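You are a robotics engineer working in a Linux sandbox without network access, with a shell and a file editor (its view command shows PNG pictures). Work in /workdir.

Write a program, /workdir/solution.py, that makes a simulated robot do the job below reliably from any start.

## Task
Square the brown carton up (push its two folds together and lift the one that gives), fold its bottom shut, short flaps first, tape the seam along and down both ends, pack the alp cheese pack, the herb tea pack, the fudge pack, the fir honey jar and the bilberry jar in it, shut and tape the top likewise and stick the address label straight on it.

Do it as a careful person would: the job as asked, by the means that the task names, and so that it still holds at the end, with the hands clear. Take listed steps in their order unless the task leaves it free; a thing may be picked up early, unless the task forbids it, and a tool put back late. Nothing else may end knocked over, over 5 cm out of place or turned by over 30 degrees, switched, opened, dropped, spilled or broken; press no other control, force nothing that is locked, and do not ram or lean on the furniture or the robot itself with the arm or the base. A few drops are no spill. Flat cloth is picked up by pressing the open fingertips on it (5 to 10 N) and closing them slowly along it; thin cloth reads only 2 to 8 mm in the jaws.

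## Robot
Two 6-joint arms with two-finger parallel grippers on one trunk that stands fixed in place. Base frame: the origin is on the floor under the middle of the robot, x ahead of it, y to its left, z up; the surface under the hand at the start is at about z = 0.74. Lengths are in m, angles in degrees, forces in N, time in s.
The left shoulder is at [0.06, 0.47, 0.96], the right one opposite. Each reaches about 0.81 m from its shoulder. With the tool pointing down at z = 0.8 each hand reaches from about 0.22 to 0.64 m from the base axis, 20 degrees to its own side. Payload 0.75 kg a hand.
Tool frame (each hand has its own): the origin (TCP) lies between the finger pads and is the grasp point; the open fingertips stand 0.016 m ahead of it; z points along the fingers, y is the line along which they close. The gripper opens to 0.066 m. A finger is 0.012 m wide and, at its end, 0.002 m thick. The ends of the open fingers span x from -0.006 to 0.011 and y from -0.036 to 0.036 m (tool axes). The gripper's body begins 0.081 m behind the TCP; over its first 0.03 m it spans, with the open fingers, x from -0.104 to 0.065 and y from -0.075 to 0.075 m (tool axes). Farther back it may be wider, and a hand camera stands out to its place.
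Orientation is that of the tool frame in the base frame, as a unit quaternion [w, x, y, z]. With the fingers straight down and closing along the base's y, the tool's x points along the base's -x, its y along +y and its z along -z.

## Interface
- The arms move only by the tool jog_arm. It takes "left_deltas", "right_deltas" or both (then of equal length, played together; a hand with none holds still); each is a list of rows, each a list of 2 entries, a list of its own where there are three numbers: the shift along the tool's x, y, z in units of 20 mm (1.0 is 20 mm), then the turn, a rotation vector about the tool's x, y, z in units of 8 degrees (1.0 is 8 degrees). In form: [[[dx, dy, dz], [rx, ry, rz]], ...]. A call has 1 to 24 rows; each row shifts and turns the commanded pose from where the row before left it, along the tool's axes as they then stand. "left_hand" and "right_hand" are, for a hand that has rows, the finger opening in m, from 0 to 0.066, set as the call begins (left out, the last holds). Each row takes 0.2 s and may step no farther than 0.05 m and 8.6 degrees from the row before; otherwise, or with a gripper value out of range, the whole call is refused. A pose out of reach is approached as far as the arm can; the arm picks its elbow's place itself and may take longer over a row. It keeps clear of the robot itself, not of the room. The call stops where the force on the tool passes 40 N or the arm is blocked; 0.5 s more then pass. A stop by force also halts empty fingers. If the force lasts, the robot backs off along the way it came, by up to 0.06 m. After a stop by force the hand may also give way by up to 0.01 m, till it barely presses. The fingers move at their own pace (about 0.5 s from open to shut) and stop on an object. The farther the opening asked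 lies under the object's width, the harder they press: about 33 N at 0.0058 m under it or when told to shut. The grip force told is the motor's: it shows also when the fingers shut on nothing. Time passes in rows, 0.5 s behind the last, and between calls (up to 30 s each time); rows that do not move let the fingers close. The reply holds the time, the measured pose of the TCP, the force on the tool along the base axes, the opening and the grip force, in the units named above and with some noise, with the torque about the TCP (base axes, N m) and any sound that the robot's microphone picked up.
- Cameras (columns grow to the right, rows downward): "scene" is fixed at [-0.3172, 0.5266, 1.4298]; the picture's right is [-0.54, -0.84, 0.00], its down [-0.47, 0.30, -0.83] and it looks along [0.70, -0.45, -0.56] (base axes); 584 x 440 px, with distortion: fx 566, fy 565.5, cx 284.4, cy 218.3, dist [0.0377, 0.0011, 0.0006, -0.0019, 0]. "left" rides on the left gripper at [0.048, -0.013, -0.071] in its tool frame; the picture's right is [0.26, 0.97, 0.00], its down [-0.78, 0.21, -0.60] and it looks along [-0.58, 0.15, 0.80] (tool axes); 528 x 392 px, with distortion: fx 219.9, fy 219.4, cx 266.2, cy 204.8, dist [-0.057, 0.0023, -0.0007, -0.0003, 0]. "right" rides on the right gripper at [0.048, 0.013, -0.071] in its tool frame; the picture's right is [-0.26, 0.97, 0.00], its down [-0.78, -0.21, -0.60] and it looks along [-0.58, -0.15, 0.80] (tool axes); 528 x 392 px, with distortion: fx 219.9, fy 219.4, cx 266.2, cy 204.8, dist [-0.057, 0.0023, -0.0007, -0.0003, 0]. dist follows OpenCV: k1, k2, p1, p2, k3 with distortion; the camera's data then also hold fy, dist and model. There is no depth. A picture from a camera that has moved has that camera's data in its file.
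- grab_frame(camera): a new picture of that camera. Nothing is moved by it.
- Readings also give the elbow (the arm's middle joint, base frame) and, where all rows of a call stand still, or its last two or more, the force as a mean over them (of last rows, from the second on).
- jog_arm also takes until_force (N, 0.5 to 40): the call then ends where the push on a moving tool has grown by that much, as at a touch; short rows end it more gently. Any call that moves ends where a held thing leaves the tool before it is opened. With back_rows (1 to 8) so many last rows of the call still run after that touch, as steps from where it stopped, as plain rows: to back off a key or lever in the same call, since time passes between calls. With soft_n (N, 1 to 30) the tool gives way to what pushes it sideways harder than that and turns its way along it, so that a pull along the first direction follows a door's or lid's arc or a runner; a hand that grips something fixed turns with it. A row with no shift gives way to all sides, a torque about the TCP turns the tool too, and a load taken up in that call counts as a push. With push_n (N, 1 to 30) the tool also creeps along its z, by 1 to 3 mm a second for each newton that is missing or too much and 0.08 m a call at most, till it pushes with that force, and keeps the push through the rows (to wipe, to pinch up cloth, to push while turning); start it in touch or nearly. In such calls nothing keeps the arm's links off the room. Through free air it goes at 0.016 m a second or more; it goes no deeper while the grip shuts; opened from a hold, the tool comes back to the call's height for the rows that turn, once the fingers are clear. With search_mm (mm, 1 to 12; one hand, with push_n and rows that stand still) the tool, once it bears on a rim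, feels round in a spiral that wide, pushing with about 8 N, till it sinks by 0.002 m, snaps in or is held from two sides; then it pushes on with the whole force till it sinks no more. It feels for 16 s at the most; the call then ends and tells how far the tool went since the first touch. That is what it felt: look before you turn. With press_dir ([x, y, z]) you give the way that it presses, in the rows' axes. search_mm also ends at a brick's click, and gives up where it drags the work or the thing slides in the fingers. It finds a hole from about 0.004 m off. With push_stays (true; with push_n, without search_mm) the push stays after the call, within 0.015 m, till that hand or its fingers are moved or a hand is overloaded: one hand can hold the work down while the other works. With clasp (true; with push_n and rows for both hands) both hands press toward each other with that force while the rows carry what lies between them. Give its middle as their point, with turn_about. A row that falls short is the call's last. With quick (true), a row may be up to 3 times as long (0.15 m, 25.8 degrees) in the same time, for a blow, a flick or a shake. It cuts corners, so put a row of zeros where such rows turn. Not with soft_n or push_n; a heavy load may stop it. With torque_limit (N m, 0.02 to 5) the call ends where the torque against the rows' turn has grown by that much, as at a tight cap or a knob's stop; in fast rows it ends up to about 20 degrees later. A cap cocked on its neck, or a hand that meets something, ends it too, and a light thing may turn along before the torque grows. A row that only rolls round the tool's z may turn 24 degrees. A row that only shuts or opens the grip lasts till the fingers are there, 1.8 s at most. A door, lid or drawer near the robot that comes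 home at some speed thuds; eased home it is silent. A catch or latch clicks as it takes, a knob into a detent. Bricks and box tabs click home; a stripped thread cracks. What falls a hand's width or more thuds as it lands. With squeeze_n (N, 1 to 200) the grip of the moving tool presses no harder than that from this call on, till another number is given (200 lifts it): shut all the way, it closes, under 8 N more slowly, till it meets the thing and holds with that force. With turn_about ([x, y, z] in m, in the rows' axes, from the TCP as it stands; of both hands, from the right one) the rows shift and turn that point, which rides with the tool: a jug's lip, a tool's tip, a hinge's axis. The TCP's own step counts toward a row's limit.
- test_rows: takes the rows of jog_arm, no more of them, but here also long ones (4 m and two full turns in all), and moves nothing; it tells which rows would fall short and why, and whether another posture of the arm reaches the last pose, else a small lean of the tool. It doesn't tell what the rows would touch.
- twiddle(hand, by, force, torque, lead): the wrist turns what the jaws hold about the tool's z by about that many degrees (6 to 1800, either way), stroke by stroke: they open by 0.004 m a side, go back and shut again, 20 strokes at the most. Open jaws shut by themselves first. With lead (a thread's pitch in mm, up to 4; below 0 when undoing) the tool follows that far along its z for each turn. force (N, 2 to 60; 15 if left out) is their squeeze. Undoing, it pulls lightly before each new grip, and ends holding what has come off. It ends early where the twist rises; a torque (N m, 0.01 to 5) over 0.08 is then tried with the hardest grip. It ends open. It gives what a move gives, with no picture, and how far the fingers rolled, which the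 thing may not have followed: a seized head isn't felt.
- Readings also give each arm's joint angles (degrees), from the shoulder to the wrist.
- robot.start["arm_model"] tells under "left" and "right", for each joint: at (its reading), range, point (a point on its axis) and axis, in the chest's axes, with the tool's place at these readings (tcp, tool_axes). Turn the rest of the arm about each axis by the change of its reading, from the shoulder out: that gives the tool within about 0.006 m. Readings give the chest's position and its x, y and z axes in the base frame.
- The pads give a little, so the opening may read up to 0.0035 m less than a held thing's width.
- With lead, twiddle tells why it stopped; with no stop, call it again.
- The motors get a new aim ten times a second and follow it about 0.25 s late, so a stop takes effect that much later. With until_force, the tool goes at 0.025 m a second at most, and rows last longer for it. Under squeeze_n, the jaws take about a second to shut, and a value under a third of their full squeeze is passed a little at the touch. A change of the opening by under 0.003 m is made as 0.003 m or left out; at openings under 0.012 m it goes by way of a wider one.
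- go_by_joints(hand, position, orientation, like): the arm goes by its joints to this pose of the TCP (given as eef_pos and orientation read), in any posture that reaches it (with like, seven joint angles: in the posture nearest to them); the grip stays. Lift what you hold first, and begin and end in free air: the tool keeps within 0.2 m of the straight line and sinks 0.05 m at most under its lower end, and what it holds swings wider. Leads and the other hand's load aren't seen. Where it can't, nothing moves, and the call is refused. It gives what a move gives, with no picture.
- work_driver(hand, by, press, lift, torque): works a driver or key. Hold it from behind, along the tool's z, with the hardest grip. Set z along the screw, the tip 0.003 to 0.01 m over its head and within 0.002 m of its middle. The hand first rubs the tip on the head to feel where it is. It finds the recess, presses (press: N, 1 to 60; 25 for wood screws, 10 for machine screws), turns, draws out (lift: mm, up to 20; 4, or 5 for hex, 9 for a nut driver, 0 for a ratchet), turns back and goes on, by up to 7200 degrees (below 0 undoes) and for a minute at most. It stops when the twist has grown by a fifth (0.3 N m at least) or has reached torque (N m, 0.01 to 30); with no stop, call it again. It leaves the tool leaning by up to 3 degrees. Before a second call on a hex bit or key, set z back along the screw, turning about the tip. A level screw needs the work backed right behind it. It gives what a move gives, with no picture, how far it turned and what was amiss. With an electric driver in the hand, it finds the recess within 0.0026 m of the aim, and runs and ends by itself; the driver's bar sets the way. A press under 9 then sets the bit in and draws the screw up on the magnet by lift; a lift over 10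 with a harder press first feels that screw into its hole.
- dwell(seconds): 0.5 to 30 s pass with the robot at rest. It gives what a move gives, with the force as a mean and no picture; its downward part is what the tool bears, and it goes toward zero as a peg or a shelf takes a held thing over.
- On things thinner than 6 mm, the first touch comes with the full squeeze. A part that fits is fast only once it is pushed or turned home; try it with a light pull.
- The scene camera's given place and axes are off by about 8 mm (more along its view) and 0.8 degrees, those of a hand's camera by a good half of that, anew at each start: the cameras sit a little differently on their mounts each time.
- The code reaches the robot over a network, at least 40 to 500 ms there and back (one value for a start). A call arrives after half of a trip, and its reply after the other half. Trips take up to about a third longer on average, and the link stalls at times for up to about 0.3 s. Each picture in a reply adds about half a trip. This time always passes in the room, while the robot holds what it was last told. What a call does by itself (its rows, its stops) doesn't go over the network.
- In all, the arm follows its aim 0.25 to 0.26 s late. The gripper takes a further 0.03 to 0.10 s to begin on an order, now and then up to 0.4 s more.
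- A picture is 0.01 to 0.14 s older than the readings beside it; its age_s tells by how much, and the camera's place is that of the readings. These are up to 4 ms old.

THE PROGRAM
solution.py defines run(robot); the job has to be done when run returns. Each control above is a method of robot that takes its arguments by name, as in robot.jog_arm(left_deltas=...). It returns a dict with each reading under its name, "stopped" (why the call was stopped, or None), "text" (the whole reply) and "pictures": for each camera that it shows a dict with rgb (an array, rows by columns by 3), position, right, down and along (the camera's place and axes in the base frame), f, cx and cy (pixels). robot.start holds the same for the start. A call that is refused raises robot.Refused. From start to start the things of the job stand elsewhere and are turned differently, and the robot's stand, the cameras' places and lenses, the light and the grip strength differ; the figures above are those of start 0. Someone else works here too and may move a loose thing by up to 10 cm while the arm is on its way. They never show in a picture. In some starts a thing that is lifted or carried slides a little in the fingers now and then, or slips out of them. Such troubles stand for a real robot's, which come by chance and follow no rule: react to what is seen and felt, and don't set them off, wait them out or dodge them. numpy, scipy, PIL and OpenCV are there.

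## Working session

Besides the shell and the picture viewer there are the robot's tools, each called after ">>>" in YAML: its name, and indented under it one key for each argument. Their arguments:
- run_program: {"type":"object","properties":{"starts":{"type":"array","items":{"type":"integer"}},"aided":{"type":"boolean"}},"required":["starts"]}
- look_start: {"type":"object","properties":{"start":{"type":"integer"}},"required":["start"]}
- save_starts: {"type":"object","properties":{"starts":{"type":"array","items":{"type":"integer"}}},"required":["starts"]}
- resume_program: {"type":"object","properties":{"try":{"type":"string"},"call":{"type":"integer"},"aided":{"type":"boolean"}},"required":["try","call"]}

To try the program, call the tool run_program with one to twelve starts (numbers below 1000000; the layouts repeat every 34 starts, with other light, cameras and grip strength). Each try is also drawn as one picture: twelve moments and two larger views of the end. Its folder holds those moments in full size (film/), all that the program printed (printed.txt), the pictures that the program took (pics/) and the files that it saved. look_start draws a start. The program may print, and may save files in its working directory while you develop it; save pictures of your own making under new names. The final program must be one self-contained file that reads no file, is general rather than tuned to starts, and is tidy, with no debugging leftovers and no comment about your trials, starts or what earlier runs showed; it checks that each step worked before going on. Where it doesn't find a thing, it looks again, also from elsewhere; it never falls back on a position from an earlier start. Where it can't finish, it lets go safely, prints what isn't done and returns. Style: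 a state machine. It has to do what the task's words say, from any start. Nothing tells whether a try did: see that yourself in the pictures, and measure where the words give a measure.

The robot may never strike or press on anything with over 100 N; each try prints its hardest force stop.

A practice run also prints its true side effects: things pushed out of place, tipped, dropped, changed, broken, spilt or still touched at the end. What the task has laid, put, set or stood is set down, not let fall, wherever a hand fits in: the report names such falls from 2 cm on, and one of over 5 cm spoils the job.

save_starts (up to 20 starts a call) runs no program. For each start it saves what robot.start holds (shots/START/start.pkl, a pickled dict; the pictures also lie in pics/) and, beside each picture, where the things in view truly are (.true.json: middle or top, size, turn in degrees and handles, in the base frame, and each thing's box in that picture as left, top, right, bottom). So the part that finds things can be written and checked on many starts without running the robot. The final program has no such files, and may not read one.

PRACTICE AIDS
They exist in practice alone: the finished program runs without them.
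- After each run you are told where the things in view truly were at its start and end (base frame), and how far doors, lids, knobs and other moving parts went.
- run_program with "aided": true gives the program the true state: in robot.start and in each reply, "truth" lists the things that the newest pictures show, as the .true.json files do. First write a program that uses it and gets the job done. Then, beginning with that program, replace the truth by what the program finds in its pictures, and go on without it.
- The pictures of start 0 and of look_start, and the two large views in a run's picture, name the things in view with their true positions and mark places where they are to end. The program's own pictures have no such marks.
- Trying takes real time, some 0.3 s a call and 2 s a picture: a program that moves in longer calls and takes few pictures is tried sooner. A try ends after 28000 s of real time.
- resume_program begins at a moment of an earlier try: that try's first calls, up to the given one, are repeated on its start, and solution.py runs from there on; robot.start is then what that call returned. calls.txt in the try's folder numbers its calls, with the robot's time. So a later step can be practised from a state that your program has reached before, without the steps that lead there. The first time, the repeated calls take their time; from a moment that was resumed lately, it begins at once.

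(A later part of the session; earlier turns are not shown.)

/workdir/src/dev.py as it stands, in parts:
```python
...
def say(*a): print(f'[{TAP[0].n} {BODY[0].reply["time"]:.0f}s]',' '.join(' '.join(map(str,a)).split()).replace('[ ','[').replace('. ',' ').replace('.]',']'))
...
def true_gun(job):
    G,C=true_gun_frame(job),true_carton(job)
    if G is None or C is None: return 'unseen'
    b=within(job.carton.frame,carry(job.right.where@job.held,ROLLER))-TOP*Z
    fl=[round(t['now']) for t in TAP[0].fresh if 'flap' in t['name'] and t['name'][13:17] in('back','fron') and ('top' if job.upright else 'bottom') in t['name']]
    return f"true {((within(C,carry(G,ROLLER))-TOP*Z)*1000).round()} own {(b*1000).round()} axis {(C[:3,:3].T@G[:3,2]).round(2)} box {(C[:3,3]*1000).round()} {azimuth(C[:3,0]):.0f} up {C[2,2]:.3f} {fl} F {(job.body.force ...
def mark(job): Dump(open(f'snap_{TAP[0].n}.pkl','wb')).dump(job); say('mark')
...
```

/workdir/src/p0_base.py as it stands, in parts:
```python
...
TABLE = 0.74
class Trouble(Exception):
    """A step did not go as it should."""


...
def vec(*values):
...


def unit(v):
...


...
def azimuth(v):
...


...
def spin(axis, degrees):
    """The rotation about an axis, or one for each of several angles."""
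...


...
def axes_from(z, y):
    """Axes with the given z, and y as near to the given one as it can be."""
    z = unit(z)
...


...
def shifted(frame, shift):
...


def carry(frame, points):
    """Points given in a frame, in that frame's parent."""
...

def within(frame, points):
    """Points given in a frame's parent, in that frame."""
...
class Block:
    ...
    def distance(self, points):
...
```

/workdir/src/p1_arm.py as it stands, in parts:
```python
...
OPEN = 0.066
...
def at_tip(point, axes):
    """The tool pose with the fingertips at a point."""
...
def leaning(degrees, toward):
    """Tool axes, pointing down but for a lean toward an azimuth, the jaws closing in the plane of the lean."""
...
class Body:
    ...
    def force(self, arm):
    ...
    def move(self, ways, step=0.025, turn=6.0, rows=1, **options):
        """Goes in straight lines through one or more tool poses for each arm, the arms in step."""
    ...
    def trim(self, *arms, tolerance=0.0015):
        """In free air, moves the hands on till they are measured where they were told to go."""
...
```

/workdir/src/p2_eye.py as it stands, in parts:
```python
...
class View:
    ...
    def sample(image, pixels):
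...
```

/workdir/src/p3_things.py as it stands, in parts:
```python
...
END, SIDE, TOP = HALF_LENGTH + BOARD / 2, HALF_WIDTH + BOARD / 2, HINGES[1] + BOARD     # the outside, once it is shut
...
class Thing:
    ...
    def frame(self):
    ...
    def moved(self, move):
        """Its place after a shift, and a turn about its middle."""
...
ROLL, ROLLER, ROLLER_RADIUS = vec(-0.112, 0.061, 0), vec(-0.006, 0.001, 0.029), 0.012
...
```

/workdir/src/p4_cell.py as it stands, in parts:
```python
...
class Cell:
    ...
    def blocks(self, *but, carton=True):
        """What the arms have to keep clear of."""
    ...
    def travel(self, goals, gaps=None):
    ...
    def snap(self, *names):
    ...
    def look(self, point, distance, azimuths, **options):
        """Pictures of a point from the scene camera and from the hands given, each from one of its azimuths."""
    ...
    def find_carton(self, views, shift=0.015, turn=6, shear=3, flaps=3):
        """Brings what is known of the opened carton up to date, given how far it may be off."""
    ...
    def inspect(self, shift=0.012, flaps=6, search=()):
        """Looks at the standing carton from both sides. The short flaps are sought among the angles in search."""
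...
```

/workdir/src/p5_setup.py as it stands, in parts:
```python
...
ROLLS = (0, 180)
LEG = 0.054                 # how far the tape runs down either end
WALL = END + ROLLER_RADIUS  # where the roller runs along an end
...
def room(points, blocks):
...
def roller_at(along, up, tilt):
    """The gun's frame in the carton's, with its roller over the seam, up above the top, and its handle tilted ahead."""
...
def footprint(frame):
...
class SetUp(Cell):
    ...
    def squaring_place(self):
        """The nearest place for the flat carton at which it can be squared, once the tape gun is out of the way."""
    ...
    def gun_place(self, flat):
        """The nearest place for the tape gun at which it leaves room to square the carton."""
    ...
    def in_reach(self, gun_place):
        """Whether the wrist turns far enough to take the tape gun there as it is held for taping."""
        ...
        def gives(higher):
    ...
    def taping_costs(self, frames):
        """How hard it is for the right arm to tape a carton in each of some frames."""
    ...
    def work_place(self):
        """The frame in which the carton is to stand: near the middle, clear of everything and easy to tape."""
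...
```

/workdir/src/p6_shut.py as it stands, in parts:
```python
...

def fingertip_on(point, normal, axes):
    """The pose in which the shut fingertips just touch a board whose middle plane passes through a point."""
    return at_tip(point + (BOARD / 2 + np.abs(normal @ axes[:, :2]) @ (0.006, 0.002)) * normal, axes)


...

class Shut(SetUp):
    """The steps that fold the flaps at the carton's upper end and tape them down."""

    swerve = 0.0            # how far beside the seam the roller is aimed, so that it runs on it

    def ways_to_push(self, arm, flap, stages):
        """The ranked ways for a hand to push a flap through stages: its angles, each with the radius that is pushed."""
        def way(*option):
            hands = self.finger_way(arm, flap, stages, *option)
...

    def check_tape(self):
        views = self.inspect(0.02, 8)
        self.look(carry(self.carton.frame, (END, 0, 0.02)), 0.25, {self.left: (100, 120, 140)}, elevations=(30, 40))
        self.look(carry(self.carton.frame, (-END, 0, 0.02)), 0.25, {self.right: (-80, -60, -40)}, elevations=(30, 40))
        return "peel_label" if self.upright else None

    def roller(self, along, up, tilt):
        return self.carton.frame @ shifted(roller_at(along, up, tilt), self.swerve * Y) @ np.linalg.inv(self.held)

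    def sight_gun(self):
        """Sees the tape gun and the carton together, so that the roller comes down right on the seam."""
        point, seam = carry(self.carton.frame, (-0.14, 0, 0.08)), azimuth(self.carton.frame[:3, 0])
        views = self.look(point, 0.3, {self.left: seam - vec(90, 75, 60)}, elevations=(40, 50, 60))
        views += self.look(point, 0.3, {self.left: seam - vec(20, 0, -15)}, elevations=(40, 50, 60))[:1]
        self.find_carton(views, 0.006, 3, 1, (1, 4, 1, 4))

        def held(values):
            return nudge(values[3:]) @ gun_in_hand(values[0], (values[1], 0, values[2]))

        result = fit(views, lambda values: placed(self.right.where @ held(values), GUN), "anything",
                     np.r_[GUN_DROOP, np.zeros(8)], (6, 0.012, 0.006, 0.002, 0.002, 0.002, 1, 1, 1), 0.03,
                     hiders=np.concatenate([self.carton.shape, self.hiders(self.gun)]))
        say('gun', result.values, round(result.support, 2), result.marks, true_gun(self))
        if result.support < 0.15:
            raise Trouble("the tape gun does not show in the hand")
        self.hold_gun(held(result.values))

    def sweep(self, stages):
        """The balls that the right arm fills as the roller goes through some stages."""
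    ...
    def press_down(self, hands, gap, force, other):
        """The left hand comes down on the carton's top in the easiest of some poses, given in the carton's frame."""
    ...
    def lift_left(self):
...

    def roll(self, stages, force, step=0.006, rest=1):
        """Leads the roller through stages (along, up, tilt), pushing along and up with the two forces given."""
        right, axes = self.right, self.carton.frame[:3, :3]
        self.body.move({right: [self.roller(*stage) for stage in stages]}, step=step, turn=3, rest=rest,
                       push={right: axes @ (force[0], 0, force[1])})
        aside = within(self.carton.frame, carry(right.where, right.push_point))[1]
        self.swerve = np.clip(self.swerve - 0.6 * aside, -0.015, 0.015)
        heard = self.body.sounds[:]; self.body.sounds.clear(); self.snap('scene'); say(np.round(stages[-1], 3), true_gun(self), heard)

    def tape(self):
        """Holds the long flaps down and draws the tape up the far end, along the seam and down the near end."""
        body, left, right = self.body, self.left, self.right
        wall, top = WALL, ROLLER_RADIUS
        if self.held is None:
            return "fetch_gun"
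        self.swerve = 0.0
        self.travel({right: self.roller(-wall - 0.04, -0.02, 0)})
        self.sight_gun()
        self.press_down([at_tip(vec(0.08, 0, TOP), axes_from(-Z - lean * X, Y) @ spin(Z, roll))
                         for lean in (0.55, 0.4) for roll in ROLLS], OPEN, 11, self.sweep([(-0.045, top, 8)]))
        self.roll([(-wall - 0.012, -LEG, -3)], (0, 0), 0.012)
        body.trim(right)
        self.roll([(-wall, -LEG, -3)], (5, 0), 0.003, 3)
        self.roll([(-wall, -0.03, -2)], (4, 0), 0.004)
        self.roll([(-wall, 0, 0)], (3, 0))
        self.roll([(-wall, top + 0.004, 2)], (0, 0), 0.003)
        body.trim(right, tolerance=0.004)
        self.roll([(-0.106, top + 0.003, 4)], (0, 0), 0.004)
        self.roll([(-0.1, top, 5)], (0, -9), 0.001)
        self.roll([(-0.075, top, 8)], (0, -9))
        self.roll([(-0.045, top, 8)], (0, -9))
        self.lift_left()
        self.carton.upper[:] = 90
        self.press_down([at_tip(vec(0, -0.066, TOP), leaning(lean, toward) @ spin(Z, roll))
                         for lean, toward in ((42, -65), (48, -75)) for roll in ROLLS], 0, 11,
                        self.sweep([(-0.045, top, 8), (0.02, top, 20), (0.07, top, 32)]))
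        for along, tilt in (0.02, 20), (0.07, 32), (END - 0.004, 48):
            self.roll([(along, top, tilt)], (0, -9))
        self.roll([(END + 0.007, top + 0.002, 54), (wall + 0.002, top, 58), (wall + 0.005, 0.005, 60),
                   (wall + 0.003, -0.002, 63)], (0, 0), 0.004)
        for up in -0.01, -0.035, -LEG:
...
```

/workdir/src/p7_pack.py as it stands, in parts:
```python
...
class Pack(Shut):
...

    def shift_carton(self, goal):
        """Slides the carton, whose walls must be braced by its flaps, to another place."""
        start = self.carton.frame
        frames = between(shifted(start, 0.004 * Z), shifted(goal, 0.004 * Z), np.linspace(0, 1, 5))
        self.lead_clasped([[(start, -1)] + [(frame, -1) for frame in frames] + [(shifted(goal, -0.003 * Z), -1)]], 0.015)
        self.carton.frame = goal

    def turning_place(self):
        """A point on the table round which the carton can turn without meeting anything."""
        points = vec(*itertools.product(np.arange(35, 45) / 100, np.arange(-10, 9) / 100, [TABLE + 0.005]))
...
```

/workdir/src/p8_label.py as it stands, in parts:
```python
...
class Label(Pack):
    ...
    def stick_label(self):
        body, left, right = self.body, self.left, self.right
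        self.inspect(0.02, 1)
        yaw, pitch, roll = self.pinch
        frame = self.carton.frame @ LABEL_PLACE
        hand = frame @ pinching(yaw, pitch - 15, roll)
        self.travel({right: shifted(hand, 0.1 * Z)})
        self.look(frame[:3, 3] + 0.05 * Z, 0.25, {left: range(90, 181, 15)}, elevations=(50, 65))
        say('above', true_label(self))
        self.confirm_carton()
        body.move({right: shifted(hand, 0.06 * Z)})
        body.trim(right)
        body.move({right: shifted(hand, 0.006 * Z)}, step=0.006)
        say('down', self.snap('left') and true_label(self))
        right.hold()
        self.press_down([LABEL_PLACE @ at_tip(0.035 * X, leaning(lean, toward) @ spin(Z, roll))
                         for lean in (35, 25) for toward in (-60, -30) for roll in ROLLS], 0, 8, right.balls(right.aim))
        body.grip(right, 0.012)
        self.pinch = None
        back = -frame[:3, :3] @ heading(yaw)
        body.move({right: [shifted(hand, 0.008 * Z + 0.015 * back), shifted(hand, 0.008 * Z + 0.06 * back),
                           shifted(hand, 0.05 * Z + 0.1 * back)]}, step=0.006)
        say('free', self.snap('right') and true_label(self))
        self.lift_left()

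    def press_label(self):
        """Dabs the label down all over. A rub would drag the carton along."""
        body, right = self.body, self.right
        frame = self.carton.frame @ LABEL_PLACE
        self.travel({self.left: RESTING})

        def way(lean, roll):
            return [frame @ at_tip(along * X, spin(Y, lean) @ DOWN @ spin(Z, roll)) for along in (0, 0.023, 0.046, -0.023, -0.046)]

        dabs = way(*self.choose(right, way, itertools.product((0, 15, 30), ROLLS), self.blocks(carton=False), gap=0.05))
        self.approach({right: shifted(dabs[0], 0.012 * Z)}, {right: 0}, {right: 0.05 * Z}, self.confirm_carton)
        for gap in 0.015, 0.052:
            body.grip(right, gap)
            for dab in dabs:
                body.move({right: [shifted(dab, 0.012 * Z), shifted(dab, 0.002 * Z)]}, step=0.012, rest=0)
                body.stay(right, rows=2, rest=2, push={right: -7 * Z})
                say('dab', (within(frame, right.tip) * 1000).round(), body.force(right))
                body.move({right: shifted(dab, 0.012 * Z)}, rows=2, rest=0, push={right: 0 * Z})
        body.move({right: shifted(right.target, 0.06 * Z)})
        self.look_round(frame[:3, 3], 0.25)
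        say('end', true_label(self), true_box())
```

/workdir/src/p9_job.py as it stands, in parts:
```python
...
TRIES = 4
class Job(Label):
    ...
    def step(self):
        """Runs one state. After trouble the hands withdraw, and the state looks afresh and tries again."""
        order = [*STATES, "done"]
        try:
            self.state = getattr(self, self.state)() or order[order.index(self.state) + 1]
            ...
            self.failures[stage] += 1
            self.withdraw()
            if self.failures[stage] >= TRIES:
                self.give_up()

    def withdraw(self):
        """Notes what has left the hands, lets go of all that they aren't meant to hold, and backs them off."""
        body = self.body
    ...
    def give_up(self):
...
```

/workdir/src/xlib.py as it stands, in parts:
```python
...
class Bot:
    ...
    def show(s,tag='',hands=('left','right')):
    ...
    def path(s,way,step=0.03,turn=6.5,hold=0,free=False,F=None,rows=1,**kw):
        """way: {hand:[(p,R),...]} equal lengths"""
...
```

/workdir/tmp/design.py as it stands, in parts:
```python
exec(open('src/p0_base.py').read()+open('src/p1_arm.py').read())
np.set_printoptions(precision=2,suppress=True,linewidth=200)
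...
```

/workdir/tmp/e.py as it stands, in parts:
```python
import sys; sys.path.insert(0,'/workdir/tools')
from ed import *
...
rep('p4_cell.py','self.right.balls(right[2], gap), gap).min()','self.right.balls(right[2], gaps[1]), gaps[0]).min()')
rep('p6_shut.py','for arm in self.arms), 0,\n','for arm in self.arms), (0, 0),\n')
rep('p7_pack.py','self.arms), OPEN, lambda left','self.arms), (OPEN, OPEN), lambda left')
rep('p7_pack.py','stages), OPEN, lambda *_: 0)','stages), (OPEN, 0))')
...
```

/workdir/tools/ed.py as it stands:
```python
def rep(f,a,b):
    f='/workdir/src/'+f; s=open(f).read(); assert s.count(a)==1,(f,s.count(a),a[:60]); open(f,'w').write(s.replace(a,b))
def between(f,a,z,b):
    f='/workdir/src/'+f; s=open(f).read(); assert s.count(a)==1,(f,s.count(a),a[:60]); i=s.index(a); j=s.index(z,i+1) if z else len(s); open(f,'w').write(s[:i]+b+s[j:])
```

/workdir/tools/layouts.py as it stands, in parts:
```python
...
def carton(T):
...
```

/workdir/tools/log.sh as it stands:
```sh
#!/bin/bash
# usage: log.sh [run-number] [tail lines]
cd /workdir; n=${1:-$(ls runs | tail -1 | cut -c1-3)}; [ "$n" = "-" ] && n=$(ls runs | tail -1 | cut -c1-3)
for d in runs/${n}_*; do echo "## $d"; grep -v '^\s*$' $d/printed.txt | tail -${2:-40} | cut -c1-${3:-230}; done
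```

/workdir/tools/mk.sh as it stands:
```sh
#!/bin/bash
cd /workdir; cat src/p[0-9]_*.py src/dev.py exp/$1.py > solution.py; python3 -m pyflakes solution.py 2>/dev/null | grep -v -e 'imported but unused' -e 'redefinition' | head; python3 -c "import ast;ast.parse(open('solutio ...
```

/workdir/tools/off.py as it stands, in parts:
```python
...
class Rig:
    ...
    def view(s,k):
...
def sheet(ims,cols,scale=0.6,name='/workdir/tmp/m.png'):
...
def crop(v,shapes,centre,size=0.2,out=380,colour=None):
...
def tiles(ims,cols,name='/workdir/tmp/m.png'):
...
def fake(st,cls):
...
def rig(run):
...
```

View /workdir/tmp/m.png

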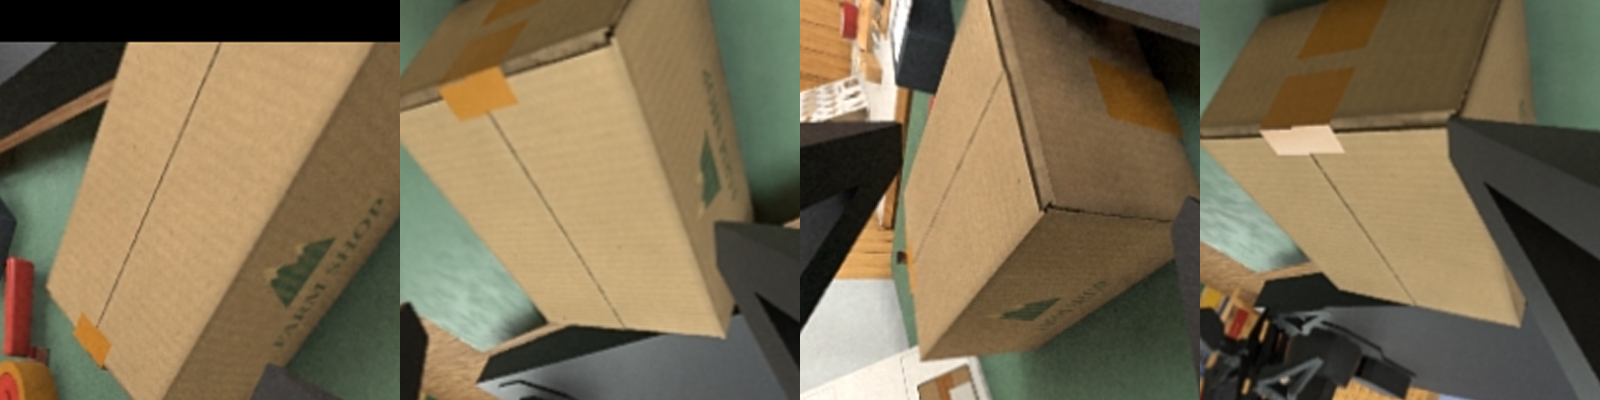

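```bash
cd /workdir; cat > tmp/e1.py <<'EOF'
import sys; sys.path.insert(0,'/workdir/tools')
from ed import *
between('p6_shut.py','    def roll(self, stages',None,'''    def roll(self, stages, force, step=0.006, rest=1):
        """Leads the roller through stages (along, up, tilt), pushing along and up with the two forces given.

        Tells how far along and up it has got.
        """
        right, axes = self.right, self.carton.frame[:3, :3]
        self.body.move({right: [self.roller(*stage) for stage in stages]}, step=step, turn=3, rest=rest,
                       push={right: axes @ (force[0], 0, force[1])})
        along, aside, up = within(self.carton.frame, carry(right.where, right.push_point))
        self.swerve = np.clip(self.swerve - 0.5 * aside, -0.015, 0.015)
        heard = self.body.reply.get('heard'); self.snap('scene'); say(np.round(stages[-1], 3), true_gun(self), heard or '')
        return along, up - TOP

    def round_edge(self, stages, force, passed):
        """Moves the pressed roller on by small steps till it rolls round an edge."""
        for stage in stages:
            if passed(*self.roll([stage], force, rest=0)):
                return
        raise Trouble("the roller does not get round the carton's edge")

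    def tape(self):
        """Holds the long flaps down and draws the tape up the far end, along the seam and down the near end."""
        body, left, right = self.body, self.left, self.right
        wall, top = WALL, ROLLER_RADIUS
        if self.held is None:
            return "fetch_gun"
        self.swerve = 0.0
        self.travel({right: self.roller(-wall - 0.04, -0.02, 0)})
        self.sight_gun()
        self.press_down([at_tip(vec(0.08, 0, TOP), axes_from(-Z - lean * X, Y) @ spin(Z, roll))
                         for lean in (0.55, 0.4) for roll in ROLLS], OPEN, 8, self.sweep([(-0.045, top, 8)]))
        self.roll([(-wall - 0.012, -LEG - 0.004, -3)], (0, 0), 0.012)
        body.trim(right, tolerance=0.003)
        self.roll([(-wall, -LEG + 0.012, -3)], (6, 0), 0.003, 2)
        pressed, _ = self.roll([(-wall, -0.008, 0)], (6, 0))
        self.round_edge([(-wall, up, 0) for up in np.arange(-0.004, 0.035, 0.003)], (6, 0), lambda along, _: along > pressed + 0.012)
        self.roll([(-0.075, top, 6)], (0, -8), 0.012)
        self.roll([(-0.04, top, 8)], (0, -8))
        self.lift_left()
        self.carton.upper[:] = 90
        self.press_down([at_tip(vec(0, -0.066, TOP), leaning(lean, toward) @ spin(Z, roll))
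                         for lean, toward in ((42, -65), (48, -75)) for roll in ROLLS], 0, 5,
                        self.sweep([(-0.04, top, 8), (0.02, top, 20), (0.07, top, 32)]))
        for along, tilt in (0.02, 20), (0.07, 34):
            self.roll([(along, top, tilt)], (0, -8))
        _, level = self.roll([(0.115, top, 54)], (0, -7))
        self.round_edge([(along, top, 58) for along in np.arange(0.12, 0.165, 0.004)], (0, -6), lambda _, up: up < level - 0.01)
        for up in -0.015, -0.035, -LEG:
            self.roll([(wall, up, 63)], (-5, 0), 0.006)
        self.roll([(wall + 0.015, -LEG, 58), (wall + 0.03, -0.04, 50), (wall + 0.04, -0.01, 40)], (0, 0), 0.008)
        self.roll([(wall + 0.035, 0.02, 32), (wall + 0.02, 0.05, 25), (wall - 0.01, 0.08, 20)], (0, 0), 0.012)
        self.lift_left()
''')
s=open('/workdir/src/dev.py').read()
s=s.replace(""" axis {(C[:3,:3].T@G[:3,2]).round(2)} box {(C[:3,3]*1000).round()} {azimuth(C[:3,0]):.0f} up {C[2,2]:.3f} {fl}""",""" box {(C[:3,3]*1000).round()} {azimuth(C[:3,0]):.0f} {min(fl+[99])}""").replace(""" {job.body.reply.get('heard') or ''}\"""",'"')
open('/workdir/src/dev.py','w').write(s)
EOF
python3 tmp/e1.py; bash tools/mk.sh r
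```

```text
(no output)
```

>>> resume_program:
  try: "067_start4"
  call: 570
  aided: true

```text
start 4: the program ran to its end; ended at 1118 s after 171 calls; force stops 0; side effects: none; picture: runs/069_start4/film.png
truly, at the start (base frame, m): brown carton middle [0.271, 0.074, 0.742], turned -78.0 degrees; alp cheese pack middle [0.249, 0.256, 0.761], turned 179.0 degrees; brown carton inside top [0.222, 0.064, 0.828], turned -78.0 degrees; herb tea pack middle [0.317, 0.451, 0.762], turned -71.0 degrees; fudge pack middle [0.364, 0.299, 0.756], turned -11.0 degrees; fir honey jar middle [0.474, 0.462, 0.764], turned -168.0 degrees; bilberry jar middle [0.515, 0.333, 0.764], turned -174.0 degrees; address label middle [0.265, -0.484, 0.815], turned -121.0 degrees; brown carton back top flap middle [0.402, -0.072, 0.752], turned to 0.0 degrees (shut 90.0, open 0.0); brown carton back wall middle [0.305, -0.092, 0.752], turned to 178.0 degrees (shut 90.0, open 0.0); brown carton front top flap middle [0.368, 0.095, 0.742], turned to 0.0 degrees (shut 90.0, open 0.0); brown carton left top flap middle [0.357, 0.128, 0.749], turned to 0.0 degrees (shut 90.0, open 0.0); brown carton left wall middle [0.264, 0.109, 0.749], turned to 2.0 degrees (shut 90.0, open 0.0); brown carton back bottom flap middle [0.209, -0.112, 0.752], turned to 0.0 degrees (shut 90.0, open 0.0); brown carton left bottom flap middle [0.171, 0.089, 0.749], turned to 0.0 degrees (shut 90.0, open 0.0); leaflet middle [0.702, 0.076, 0.873], turned -95.0 degrees
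truly, at the end (base frame, m): brown carton middle [0.402, 0.067, 0.797], turned -31.0 degrees; address label middle [0.337, -0.041, 0.855], turned 58.0 degrees; label feeder middle [0.287, -0.497, 0.777], turned -121.0 degrees; red tape gun middle [0.479, -0.319, 0.769], turned 5.0 degrees; brown carton back wall middle [0.314, -0.082, 0.797], turned to 90.6 degrees (shut 90.0, open 0.0); brown carton back top flap middle [0.336, -0.046, 0.853], turned to 90.3 degrees (shut 90.0, open 0.0); brown carton left top flap middle [0.291, 0.033, 0.849], turned to 90.0 degrees (shut 90.0, open 0.0); brown carton right top flap middle [0.425, -0.049, 0.849], turned to 90.0 degrees (shut 90.0, open 0.0); brown carton front top flap middle [0.38, 0.03, 0.853], turned to 90.2 degrees (shut 90.0, open 0.0); brown carton left wall middle [0.253, 0.055, 0.797], turned to 89.4 degrees (shut 90.0, open 0.0); brown carton right wall middle [0.462, -0.071, 0.797], turned to 89.4 degrees (shut 90.0, open 0.0)
truly, parts that move: brown carton back top flap turns from 90 (shut) to 0 (open) degrees: 0 at the start, 0 to 90.3 on the way, 90.3 at the end; brown carton back wall turns from 90 (shut) to 0 (open) degrees: 178 at the start, 90.6 to 178 on the way, 90.6 at the end; brown carton front top flap turns from 90 (shut) to 0 (open) degrees: 0 at the start, 0 to 90.3 on the way, 90.2 at the end; brown carton left top flap turns from 90 (shut) to 0 (open) degrees: 0 at the start, 0 to 90 on the way, 90 at the end; brown carton left wall turns from 90 (shut) to 0 (open) degrees: 2 at the start, 2 to 89.4 on the way, 89.4 at the end; brown carton back bottom flap turns from 90 (shut) to 0 (open) degrees: 0 at the start, 0 to 90 on the way, 90 at the end; brown carton left bottom flap turns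 from 90 (shut) to 0 (open) degrees: 0 at the start, 0 to 89.7 on the way, 89.7 at the end; brown carton right top flap turns from 90 (shut) to 0 (open) degrees: 87.8 at the start, 87.8 to 90 on the way, 90 at the end
```

```bash
cd /workdir; tools/log.sh - 80 170
```

```text
## runs/069_start4
[570 877s] tape
[577 885s] box [0.364 -0.005 0.798] az 149 sh 91 [90 52 90 51] sup 0.91 | true [0.358 -0.01 0.797] az 149 up 1.00 bB90 bT51 bW91 fT50 lT88 lW89 rB90 rT88 rW89
[577 885s] gun [48.596 -0 -0.001 -0 -0 -0 -0.373 -0.016 0.148] 0.74 286 true [-180 -3 -7] own [-179 -1 -14] box [358 -10 797] 149 50 F [2 4 -5] [4 -3 -1]
[584 895s] [-0.148 -0.058 -3 ] true [-150 1 -51] own [-147 0 -57] box [358 -10 797] 149 88 F [-0 -0 -2] [-5 4 10]
[586 898s] [-0.136 -0.042 -3 ] true [-137 5 -50] own [-118 5 -50] box [358 -10 797] 149 90 F [-6 -3 -7] [-4 2 13] rip
[588 900s] [-0.136 -0.008 0 ] true [-136 0 -16] own [-116 0 -18] box [357 -10 797] 149 90 F [-6 -1 -9] [-4 3 14] rip
[590 901s] [-0.136 -0.004 0 ] true [-136 1 -12] own [-116 1 -14] box [357 -10 797] 149 90 F [-5 -1 -8] [-2 3 12] rip
[592 902s] [-0.136 -0.001 0 ] true [-137 2 -10] own [-116 0 -11] box [357 -10 797] 149 90 F [-4 -1 -8] [-2 2 14]
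[594 903s] [-0.136 0.002 0 ] true [-137 2 -7] own [-116 0 -8] box [357 -10 797] 149 90 F [-5 -1 -9] [-4 3 13]
[596 904s] [-0.136 0.005 0 ] true [-137 2 -4] own [-116 0 -5] box [357 -10 797] 149 90 F [-6 -0 -9] [-3 2 14]
[598 904s] [-0.136 0.008 0 ] true [-136 0 -0] own [-116 0 -2] box [357 -10 797] 149 90 F [-5 -1 -8] [-4 2 14]
[600 905s] [-0.136 0.011 0 ] true [-129 -2 10] own [-108 -4 9] box [357 -10 797] 149 90 F [-4 -0 -4] [-4 3 12] rip
[602 906s] [-0.136 0.014 0 ] true [-123 -0 15] own [-104 -3 13] box [357 -10 797] 149 90 F [-3 0 -5] [-5 3 13]
[604 907s] [-0.136 0.017 0 ] true [-101 0 18] own [-96 -2 16] box [357 -10 797] 149 90 F [-0 -0 -8] [-4 4 13]
[606 910s] [-0.075 0.012 6 ] true [-84 10 15] own [-79 7 11] box [357 -10 797] 149 90 F [-3 -6 11] [-4 3 13] rip
[608 912s] [-0.04 0.012 8 ] true [-52 7 16] own [-48 5 11] box [357 -10 797] 149 90 F [-1 -4 8] [-4 2 13] rip
[615 931s] [0.02 0.012 20 ] true [2 4 16] own [8 2 9] box [357 -10 797] 149 90 F [-1 0 8] [-0 -0 10] rip, rip
[617 936s] [0.07 0.012 34 ] true [50 5 15] own [59 2 4] box [357 -10 797] 149 90 F [-4 3 4] [0 -1 11] rip, rip
[619 940s] [0.115 0.012 54 ] true [102 5 14] own [109 2 -1] box [357 -10 797] 149 90 F [-6 5 2] [0 -0 9] rip, rip
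[621 942s] [0.12 0.012 58 ] true [109 6 12] own [114 2 -2] box [357 -10 797] 149 90 F [-7 6 -0] [1 0 10] rip
[623 943s] [0.124 0.012 58 ] true [113 4 12] own [118 0 -2] box [357 -10 797] 149 90 F [-7 6 0] [-0 -0 10]
[625 944s] [0.128 0.012 58 ] true [116 3 14] own [122 1 -2] box [357 -10 797] 149 90 F [-7 7 -0] [0 -0 9]
[627 944s] [0.132 0.012 58 ] true [121 3 12] own [125 0 -2] box [357 -10 797] 149 90 F [-8 7 0] [-0 -0 10]
[629 945s] [0.136 0.012 58 ] true [125 3 13] own [131 -1 -2] box [357 -10 797] 149 90 F [-7 8 0] [0 -0 10]
[631 946s] [0.14 0.012 58 ] true [140 10 -7] own [141 2 -15] box [357 -10 797] 149 90 F [-8 8 -5] [0 0 10]
[633 949s] [0.136 -0.015 63 ] true [139 17 -20] own [127 5 -11] box [358 -10 797] 149 90 F [2 5 -3] [-2 1 7] rip
[635 950s] [0.136 -0.035 63 ] true [139 17 -38] own [126 5 -28] box [358 -10 797] 150 90 F [10 0 -2] [-2 1 8]
[637 952s] [0.136 -0.054 63 ] true [140 15 -57] own [126 2 -46] box [358 -10 797] 149 90 F [3 6 -2] [-1 1 8]
[639 956s] [0.176 -0.01 40 ] true [181 4 -27] own [167 -4 -25] box [358 -10 797] 149 90 F [6 -6 -4] [-1 0 10] snap, rip
[641 960s] [0.126 0.08 20 ] true [141 -2 68] own [125 -5 66] box [359 -10 797] 150 90 F [1 -1 -6] [0 -0 10] snap
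[642 962s] return_gun
[648 982s] check_tape
[652 986s] box [0.364 -0.007 0.798] az 149 sh 91 [94 87 94 90] sup 0.91 | true [0.358 -0.01 0.797] az 149 up 1.00 bT90 bW91 fT90 lT90 lW89 rT90 rW89
[658 992s] peel_label
[661 996s] thing address label [0.267 -0.483 -31.252] [0.86 0.86] ([0.265, -0.484, 0.815], -121.0)
[661 996s] pinch (-65, 35, 0)
[666 1003s] confirm address label [-0 0.001] 0.8 79
[674 1016s] label [-192 445 88] yaw -12 {'size': [0.076, 0.114, 0.0], 'tilt': 47, 'foot_top_z': [0.9, 0.988]} ['rip', 'snap, rip', 'snap']
[674 1016s] stick_label
[677 1018s] box [0.364 -0.007 0.798] az 150 sh 92 [94 88 94 90] sup 0.85 | true [0.358 -0.01 0.797] az 149 up 1.00 bT90 bW91 fT90 lT90 lW89 rT90
[682 1031s] above [-8 45 72] yaw -6 {'size': [0.076, 0.114, 0.0], 'tilt': 35, 'foot_top_z': [0.895, 0.962]} ['rip', 'snap, rip', 'snap']
[685 1031s] confirm carton [-0.001 0 ] 0.73 347
[689 1036s] down [1 38 6] yaw -1 {'size': [0.076, 0.114, 0.0], 'tilt': 3, 'foot_top_z': [0.854, 0.87]} ['rip', 'snap, rip', 'snap']
[695 1050s] free [1 39 -1] yaw -1 {'size': [0.076, 0.114, 0.0], 'tilt': 0, 'foot_top_z': [0.854, 0.857]} ['rip', 'snap, rip', 'snap']
[696 1052s] press_label
[702 1064s] confirm carton [0 0.002] 0.91 232
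[706 1070s] dab [0 2 -2] [1.2 0.9 16.6]
[709 1073s] dab [23 2 -2] [0.2 0.4 14 ]
[712 1077s] dab [46 3 -2] [2 3.8 18.6]
[715 1082s] dab [-22 2 -2] [-0.3 1.6 17.1]
[718 1085s] dab [-45 0 -2] [1.8 5.4 18.6]
[722 1091s] dab [-1 0 -2] [3.9 4.8 15.8]
[725 1094s] dab [22 2 -2] [1.1 2.2 13.3]
[728 1098s] dab [45 1 -2] [1.7 2.8 17.6]
[731 1103s] dab [-23 3 -2] [-4.5 -4.1 12.5]
[734 1106s] dab [-46 2 -2] [1.5 0.2 14 ]
[740 1113s] end [1 39 -2] yaw -1 {'size': [0.076, 0.114, 0.0], 'tilt': 0, 'foot_top_z': [0.854, 0.856]} ['rip', 'snap, rip', 'snap'] [0.358 -0.008 0.797] az 149 up 1.00 b
[740 1113s] rest
[741 1118s] end
calls 741 real 464s cpu 5s
```

```bash
cd /workdir; cat > tmp/v1.py <<'EOF'
import sys; sys.path.insert(0,'tools')
from off import *
r=rig('069_start4')
ims=[]
for k,e in enumerate(r.shots):
    if 648<e['n']<=658 and e['cam']!='scene' or e['n'] in(635,637,738,739):
        print(e['n'],e['cam']); ims.append(crop(r.view(k),[],vec(.358,-.01,.82) if e['n']>640 else vec(.25,.05,.84),0.16 if e['n']>640 else .12,400))
tiles(ims,4)
EOF
python3 tmp/v1.py
```

```text
635 scene
637 scene
650 left
651 right
654 left
657 right
738 left
739 right
```

View /workdir/tmp/m.png

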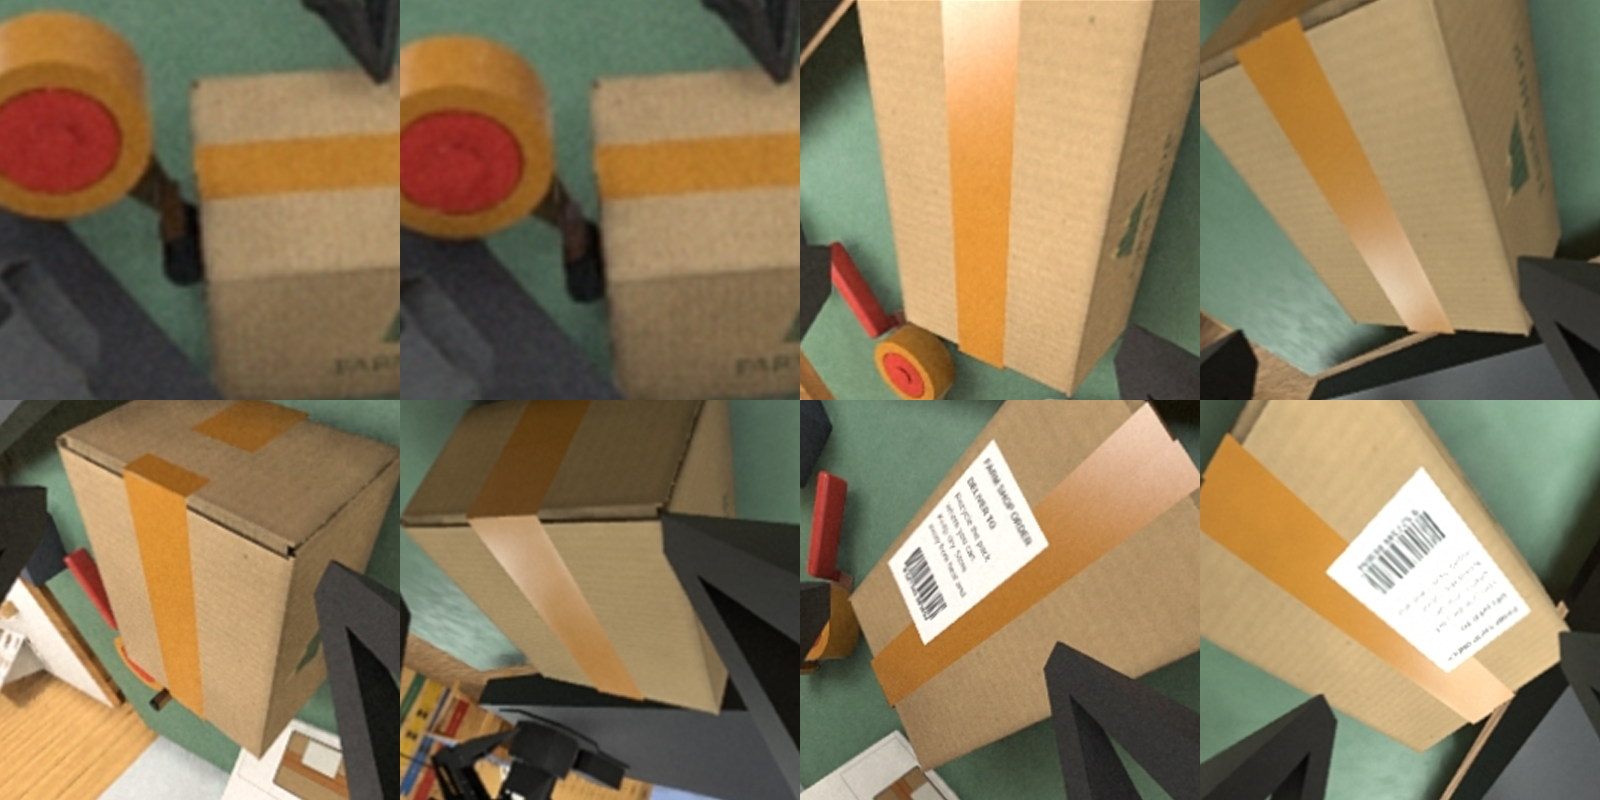

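```bash
cd /workdir; cat > tmp/e1.py <<'EOF'
import sys; sys.path.insert(0,'/workdir/tools')
from ed import *
between('p6_shut.py','    def check_tape(self):','    def sight_gun','''    def check_tape(self):
        """Looks along the seam from either end. Tape that is missing or broken is laid afresh."""
        seam = azimuth(self.carton.frame[:3, 0])
        views = self.look(carry(self.carton.frame, 0.03 * Z), 0.36, {self.left: seam - vec(50, 35, 20),
                                                                      self.right: seam + vec(130, 145, 160)}, elevations=(32, 40))
        self.find_carton(views, 0.015, 6, 1, (1, 8, 1, 8))
        for name, (points, normal) in TAPE_COURSE.items():
            contrast = np.max([stripe_contrast(view, self.carton.frame, points, normal) for view in views], 0)
            say(name, (contrast * 100).round())
            if np.mean(contrast > 0.13) < 0.9:
                raise Trouble(f"there is not enough tape on the {name}", then="place_for_taping")
        return "peel_label" if self.upright else None

    def roller(self, along, up, tilt):
        """The right hand's pose for a stage of the roller."""
        aside = self.swerve - wrist_flex(tilt)
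        return self.carton.frame @ shifted(roller_at(along, up, tilt), aside * Y) @ np.linalg.inv(self.held)

''')
rep('p6_shut.py','''class Shut(SetUp):''','''def wrist_flex(tilt):
    """How far the roller runs beside where the motors tell, as the loaded wrist gives."""
    return np.interp(tilt, (0, 50, 58, 63), (0.001, 0.004, 0.006, 0.012))


def stripe_contrast(view, frame, points, normal):
    """How much the hue differs from that on either side, at points on a face of the carton. 0 where they don't show."""
    spots = carry(frame, points[:, None] + vec(-0.042, -0.011, 0.011, 0.042)[:, None] * Y)
    pixels, tones = view.pixels(within(view.frame(), spots)), view.tones()
    hues = np.stack([view.sample(tones[..., k], pixels) for k in (0, 1)], -1)
    facing = unit(view.frame()[:3, 3] - spots[:, 1]) @ frame[:3, :3] @ normal > 0.25
    contrast = np.linalg.norm(hues[:, 1:3] - hues[:, ::3].mean(1, keepdims=True), axis=-1).min(1)
    return contrast * facing * (view.sample(view.open, pixels) > 0.9).all(1)


class Shut(SetUp):''')
rep('p6_shut.py','''

def fingertip_on(''','''TAPE_COURSE = {"far end": (np.linspace(vec(-END, 0, TOP - 0.016), vec(-END, 0, TOP - 0.036), 4), -X),
               "seam": (np.linspace(vec(-0.108, 0, TOP), vec(0.108, 0, TOP), 19), Z),
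               "near end": (np.linspace(vec(END, 0, TOP - 0.016), vec(END, 0, TOP - 0.036), 4), X)}


def fingertip_on(''')
rep('p6_shut.py','self.swerve - 0.5 * aside,','self.swerve - 0.5 * (aside + wrist_flex(stages[-1][2])),')
rep('p6_shut.py','''        self.round_edge([(-wall, up, 0) for up in np.arange(-0.004, 0.035, 0.003)], (6, 0), lambda along, _: along > pressed + 0.012)
''','''        self.round_edge([(-wall + 1.5 * max(up - 0.008, 0), up, 0) for up in np.arange(-0.002, 0.03, 0.0025)], (6, 0),
                        lambda along, _: along > pressed + 0.01)
        self.carton.upper[:] = 90
''')
rep('p6_shut.py','''        self.lift_left()
        self.carton.upper[:] = 90
''','''        self.lift_left()
''')
rep('p6_shut.py','''        for up in -0.015, -0.035, -LEG:
            self.roll([(wall, up, 63)], (-5, 0), 0.006)
        self.roll([(wall + 0.015, -LEG, 58), (wall + 0.03, -0.04, 50), (wall + 0.04, -0.01, 40)], (0, 0), 0.008)
''','''        for up in -0.012, -0.025, -0.04, -LEG:
            self.roll([(wall, up, 63)], (-5, 0), 0.005)
        self.roll([(wall + 0.012, -LEG, 63)], (0, 0), 0.004, 0)
        self.roll([(wall + 0.03, -0.04, 52), (wall + 0.04, -0.01, 40)], (0, 0), 0.008)
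''')
rep('p6_shut.py','''        self.sight_gun()
''','''        self.sight_gun()
        if self.taping_costs([self.carton.frame])[0] > 1.2:
            raise Trouble("the carton has got out of the tape gun's reach", then="return_gun")
''')
rep('p0_base.py','''    """A step did not go as it should."""
''','''    """A step did not go as it should. then names the state to go back to, unless that is the same one."""

    def __init__(self, message, then=None):
        super().__init__(message)
        self.then = then
''')
rep('p7_pack.py','''    def shift_carton(self, goal):
        """Slides the carton, whose walls must be braced by its flaps, to another place."""
        start = self.carton.frame
''','''    def place_for_taping(self):
        """Slides the carton back to its place, should it have got out of the tape gun's reach."""
        self.inspect(0.02, (1, 6, 1, 6))
        start, goal = self.carton.frame, self.work_place()
        now, there = self.taping_costs([start, goal])
        say('taping costs', round(now, 2), round(there, 2))
        if now < max(0.7, there + 0.25):
            return
''')
rep('p7_pack.py','''        self.carton.frame = goal

    def turning_place''','''        self.carton.frame = goal
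        self.inspect(0.02, (1, 6, 1, 6))

    def turning_place''')
rep('p9_job.py','''    "fetch_gun"''','''    "place_for_taping": "place the carton for taping",
    "fetch_gun"''')
rep('p9_job.py','''            self.withdraw()
            if self.failures[stage] >= TRIES:
                self.give_up()
''','''            self.withdraw()
            if self.failures[stage] >= TRIES:
                self.give_up()
            else:
                self.state = getattr(trouble, "then", None) or self.state
''')
rep('p8_label.py','push={right: -7 * Z}','push={right: -4 * Z}')
rep('p8_label.py','''                say('dab', (within(frame, right.tip) * 1000).round(), body.force(right))
''','')
rep('p8_label.py','for roll in ROLLS], 0, 8, right.balls','for roll in ROLLS], 0, 5, right.balls')
EOF
python3 tmp/e1.py; cat > tmp/t12.py <<'EOF'
import sys; sys.path.insert(0,'tools')
from off import *
import off
for st in range(34):
    c=fake(st,Job); g0=c.gun.place.copy()
    c.gun_home=next((place for place in (c.gun.moved(vec(0,0,-turn)) for turn in range(0,25,2)) if c.in_reach(place)),c.gun.place)
    pl=c.squaring_place(); c.gun.place=c.gun_place(pl); c.flat=None
    out=f"{st:2d} gun {g0} mv {((c.gun.place-g0)*(100,100,1)).round()} "
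    for up in 0,1:
        c.upright=up; f=c.work_place(); bl=c.blocks(carton=False)+(replace(c.gun,place=c.gun_home).blocks if up else [])
        out+=f"| {(f[:2,3]*100).round()} {azimuth(f[:3,0]):.0f} c{c.taping_costs([f])[0]:.1f} r{room(footprint(f),bl)*100:.0f} "
    p=c.turning_place(); out+=f"| turn {(p*100).round()} r{(min(b.distance(vec(*p,TABLE+.005)) for b in c.blocks(carton=False))-np.hypot(END,SIDE))*100:.0f} e{c.edge*100:.0f}"
    say(out)
EOF
time python3 tmp/t12.py
```

```text
0 gun [0.632 -0.413 1 ] mv [-1 -3 -8] | [35 -5] 155 c0.0 r13 | [38 1] 155 c0.0 r6 | turn [37 -2] r6 e22
1 gun [0.598 -0.34 0 ] mv [0 0 0] | [35 -5] 155 c0.0 r5 | [38 1] 155 c0.0 r10 | turn [37 -2] r7 e24
2 gun [0.585 -0.299 0 ] mv [2 -3 0] | [35 -5] 155 c0.0 r5 | [38 1] 155 c0.0 r6 | turn [37 -2] r6 e24
3 gun [0.648 -0.44 0 ] mv [-1 -2 -8] | [35 -5] 155 c0.0 r6 | [37 -3] 150 c0.0 r3 | turn [37 -4] r2 e24
4 gun [0.608 -0.364 3 ] mv [0 0 0] | [35 -5] 155 c0.0 r8 | [38 1] 155 c0.0 r6 | turn [37 -2] r5 e20
5 gun [0.548 -0.29 0 ] mv [0 0 0] | [35 -1] 155 c0.0 r3 | [38 1] 155 c0.0 r5 | turn [37 0] r2 e24
6 gun [0.603 -0.375 0 ] mv [0 0 0] | [35 -5] 155 c0.0 r8 | [38 1] 155 c0.0 r8 | turn [37 -2] r8 e24
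7 gun [0.573 -0.308 1 ] mv [-2 -3 0] | [35 -5] 155 c0.0 r4 | [38 1] 155 c0.0 r7 | turn [37 -2] r6 e20
8 gun [0.617 -0.405 10 ] mv [-2 -13 -24] | [35 -5] 155 c0.0 r8 | [37 -2] 150 c0.0 r4 | turn [38 -3] r3 e19
9 gun [0.598 -0.44 0 ] mv [-1 -2 -8] | [35 -5] 155 c0.0 r11 | [38 1] 155 c0.0 r4 | turn [37 -2] r2 e24
10 gun [0.648 -0.44 0 ] mv [-1 -4 -8] | [35 -5] 155 c0.0 r9 | [37 -1] 150 c0.0 r4 | turn [37 -3] r3 e24
11 gun [0.668 -0.408 0 ] mv [1 -3 -8] | [35 -5] 155 c0.0 r8 | [37 -2] 150 c0.0 r3 | turn [37 -3] r3 e24
12 gun [0.534 -0.396 0 ] mv [1 -6 -8] | [35 -5] 155 c0.0 r14 | [38 1] 155 c0.0 r7 | turn [37 -2] r7 e24
13 gun [0.61 -0.412 -9 ] mv [0 0 0] | [35 -5] 155 c0.0 r10 | [38 1] 155 c0.0 r7 | turn [37 -2] r6 e19
14 gun [0.577 -0.232 5 ] mv [2 -1 0] | [33 0] 155 c0.0 r3 | [38 3] 155 c0.0 r2 | turn [36 2] r3 e24
15 gun [0.598 -0.34 0 ] mv [0 0 0] | [35 -5] 155 c0.0 r5 | [38 1] 155 c0.0 r10 | turn [37 -2] r7 e24
16 gun [0.625 -0.425 0 ] mv [5 -2 -8] | [35 -5] 155 c0.0 r14 | [38 1] 155 c0.0 r9 | turn [37 -2] r6 e24
17 gun [0.612 -0.376 0 ] mv [-2 -2 0] | [35 -5] 155 c0.0 r10 | [38 1] 155 c0.0 r11 | turn [37 -2] r11 e24
18 gun [0.654 -0.328 0 ] mv [0 0 0] | [35 -5] 155 c0.0 r8 | [38 1] 155 c0.0 r10 | turn [37 -2] r8 e24
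19 gun [0.69 -0.233 -1 ] mv [0 0 0] | [40 -2] 150 c0.1 r2 | [41 -1] 155 c0.0 r3 | turn [41 0] r3 e33
20 gun [0.552 -0.199 7 ] mv [2 -2 0] | [33 1] 160 c0.0 r1 | [39 3] 155 c0.0 r0 | turn [37 5] r3 e22
21 gun [0.545 -0.412 1 ] mv [-1 -3 -8] | [35 -5] 155 c0.0 r13 | [38 1] 155 c0.0 r12 | turn [37 -2] r10 e23
22 gun [0.529 -0.31 0 ] mv [2 -4 0] | [35 -5] 155 c0.0 r5 | [38 1] 155 c0.0 r7 | turn [37 -2] r6 e24
23 gun [0.598 -0.34 0 ] mv [0 0 0] | [35 -5] 155 c0.0 r5 | [38 1] 155 c0.0 r9 | turn [37 -2] r7 e24
24 gun [0.6 -0.369 0 ] mv [0 -3 0] | [35 -5] 155 c0.0 r10 | [38 1] 155 c0.0 r10 | turn [37 -2] r11 e24
25 gun [0.577 -0.282 5 ] mv [2 0 0] | [35 -3] 150 c0.0 r3 | [38 1] 155 c0.0 r5 | turn [37 -2] r2 e24
26 gun [0.597 -0.438 -5 ] mv [0 0 0] | [35 -5] 155 c0.0 r13 | [38 1] 155 c0.0 r11 | turn [37 -2] r9 e22
27 gun [0.522 -0.468 0 ] mv [1 -2 -8] | [35 -5] 155 c0.0 r5 | [37 -3] 150 c0.0 r3 | turn [38 -3] r3 e24
28 gun [0.518 -0.278 0 ] mv [2 -1 0] | [35 -1] 155 c0.0 r3 | [38 1] 155 c0.0 r4 | turn [35 0] r2 e24
29 gun [0.648 -0.44 0 ] mv [-1 -2 -8] | [35 -5] 155 c0.0 r13 | [38 1] 155 c0.0 r6 | turn [37 -2] r3 e24
30 gun [0.548 -0.39 0 ] mv [0 0 0] | [35 -5] 155 c0.0 r9 | [38 1] 155 c0.0 r5 | turn [37 -2] r6 e24
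31 gun [0.615 -0.447 0 ] mv [5 -3 -8] | [35 -5] 155 c0.0 r13 | [38 1] 155 c0.0 r6 | turn [37 -2] r3 e24
32 gun [0.627 -0.282 5 ] mv [-4 -4 0] | [35 -5] 155 c0.0 r4 | [38 1] 155 c0.0 r6 | turn [37 -2] r6 e24
33 gun [0.54 -0.321 0 ] mv [0 0 0] | [35 -4] 155 c0.0 r3 | [38 1] 155 c0.0 r8 | turn [37 -2] r3 e24
real	1m14.096s
user	1m12.910s
sys	0m0.746s
```

```bash
cd /workdir; cat > tmp/v1.py <<'EOF'
import sys; sys.path.insert(0,'tools')
from off import *
r=rig('069_start4')
ims=[]
for k,e in enumerate(r.shots):
    if 668<e['n']<=695 and e['cam']!='scene' and e['n'] not in (676,):
        print(e['n'],e['cam'],end='; '); ims.append(r.view(k).rgb[...,::-1])
sheet(ims,4,0.75)
EOF
python3 tmp/v1.py
```

```text
671 right; 674 right; 681 left; 683 left; 684 right; 689 left; 695 right; 
```

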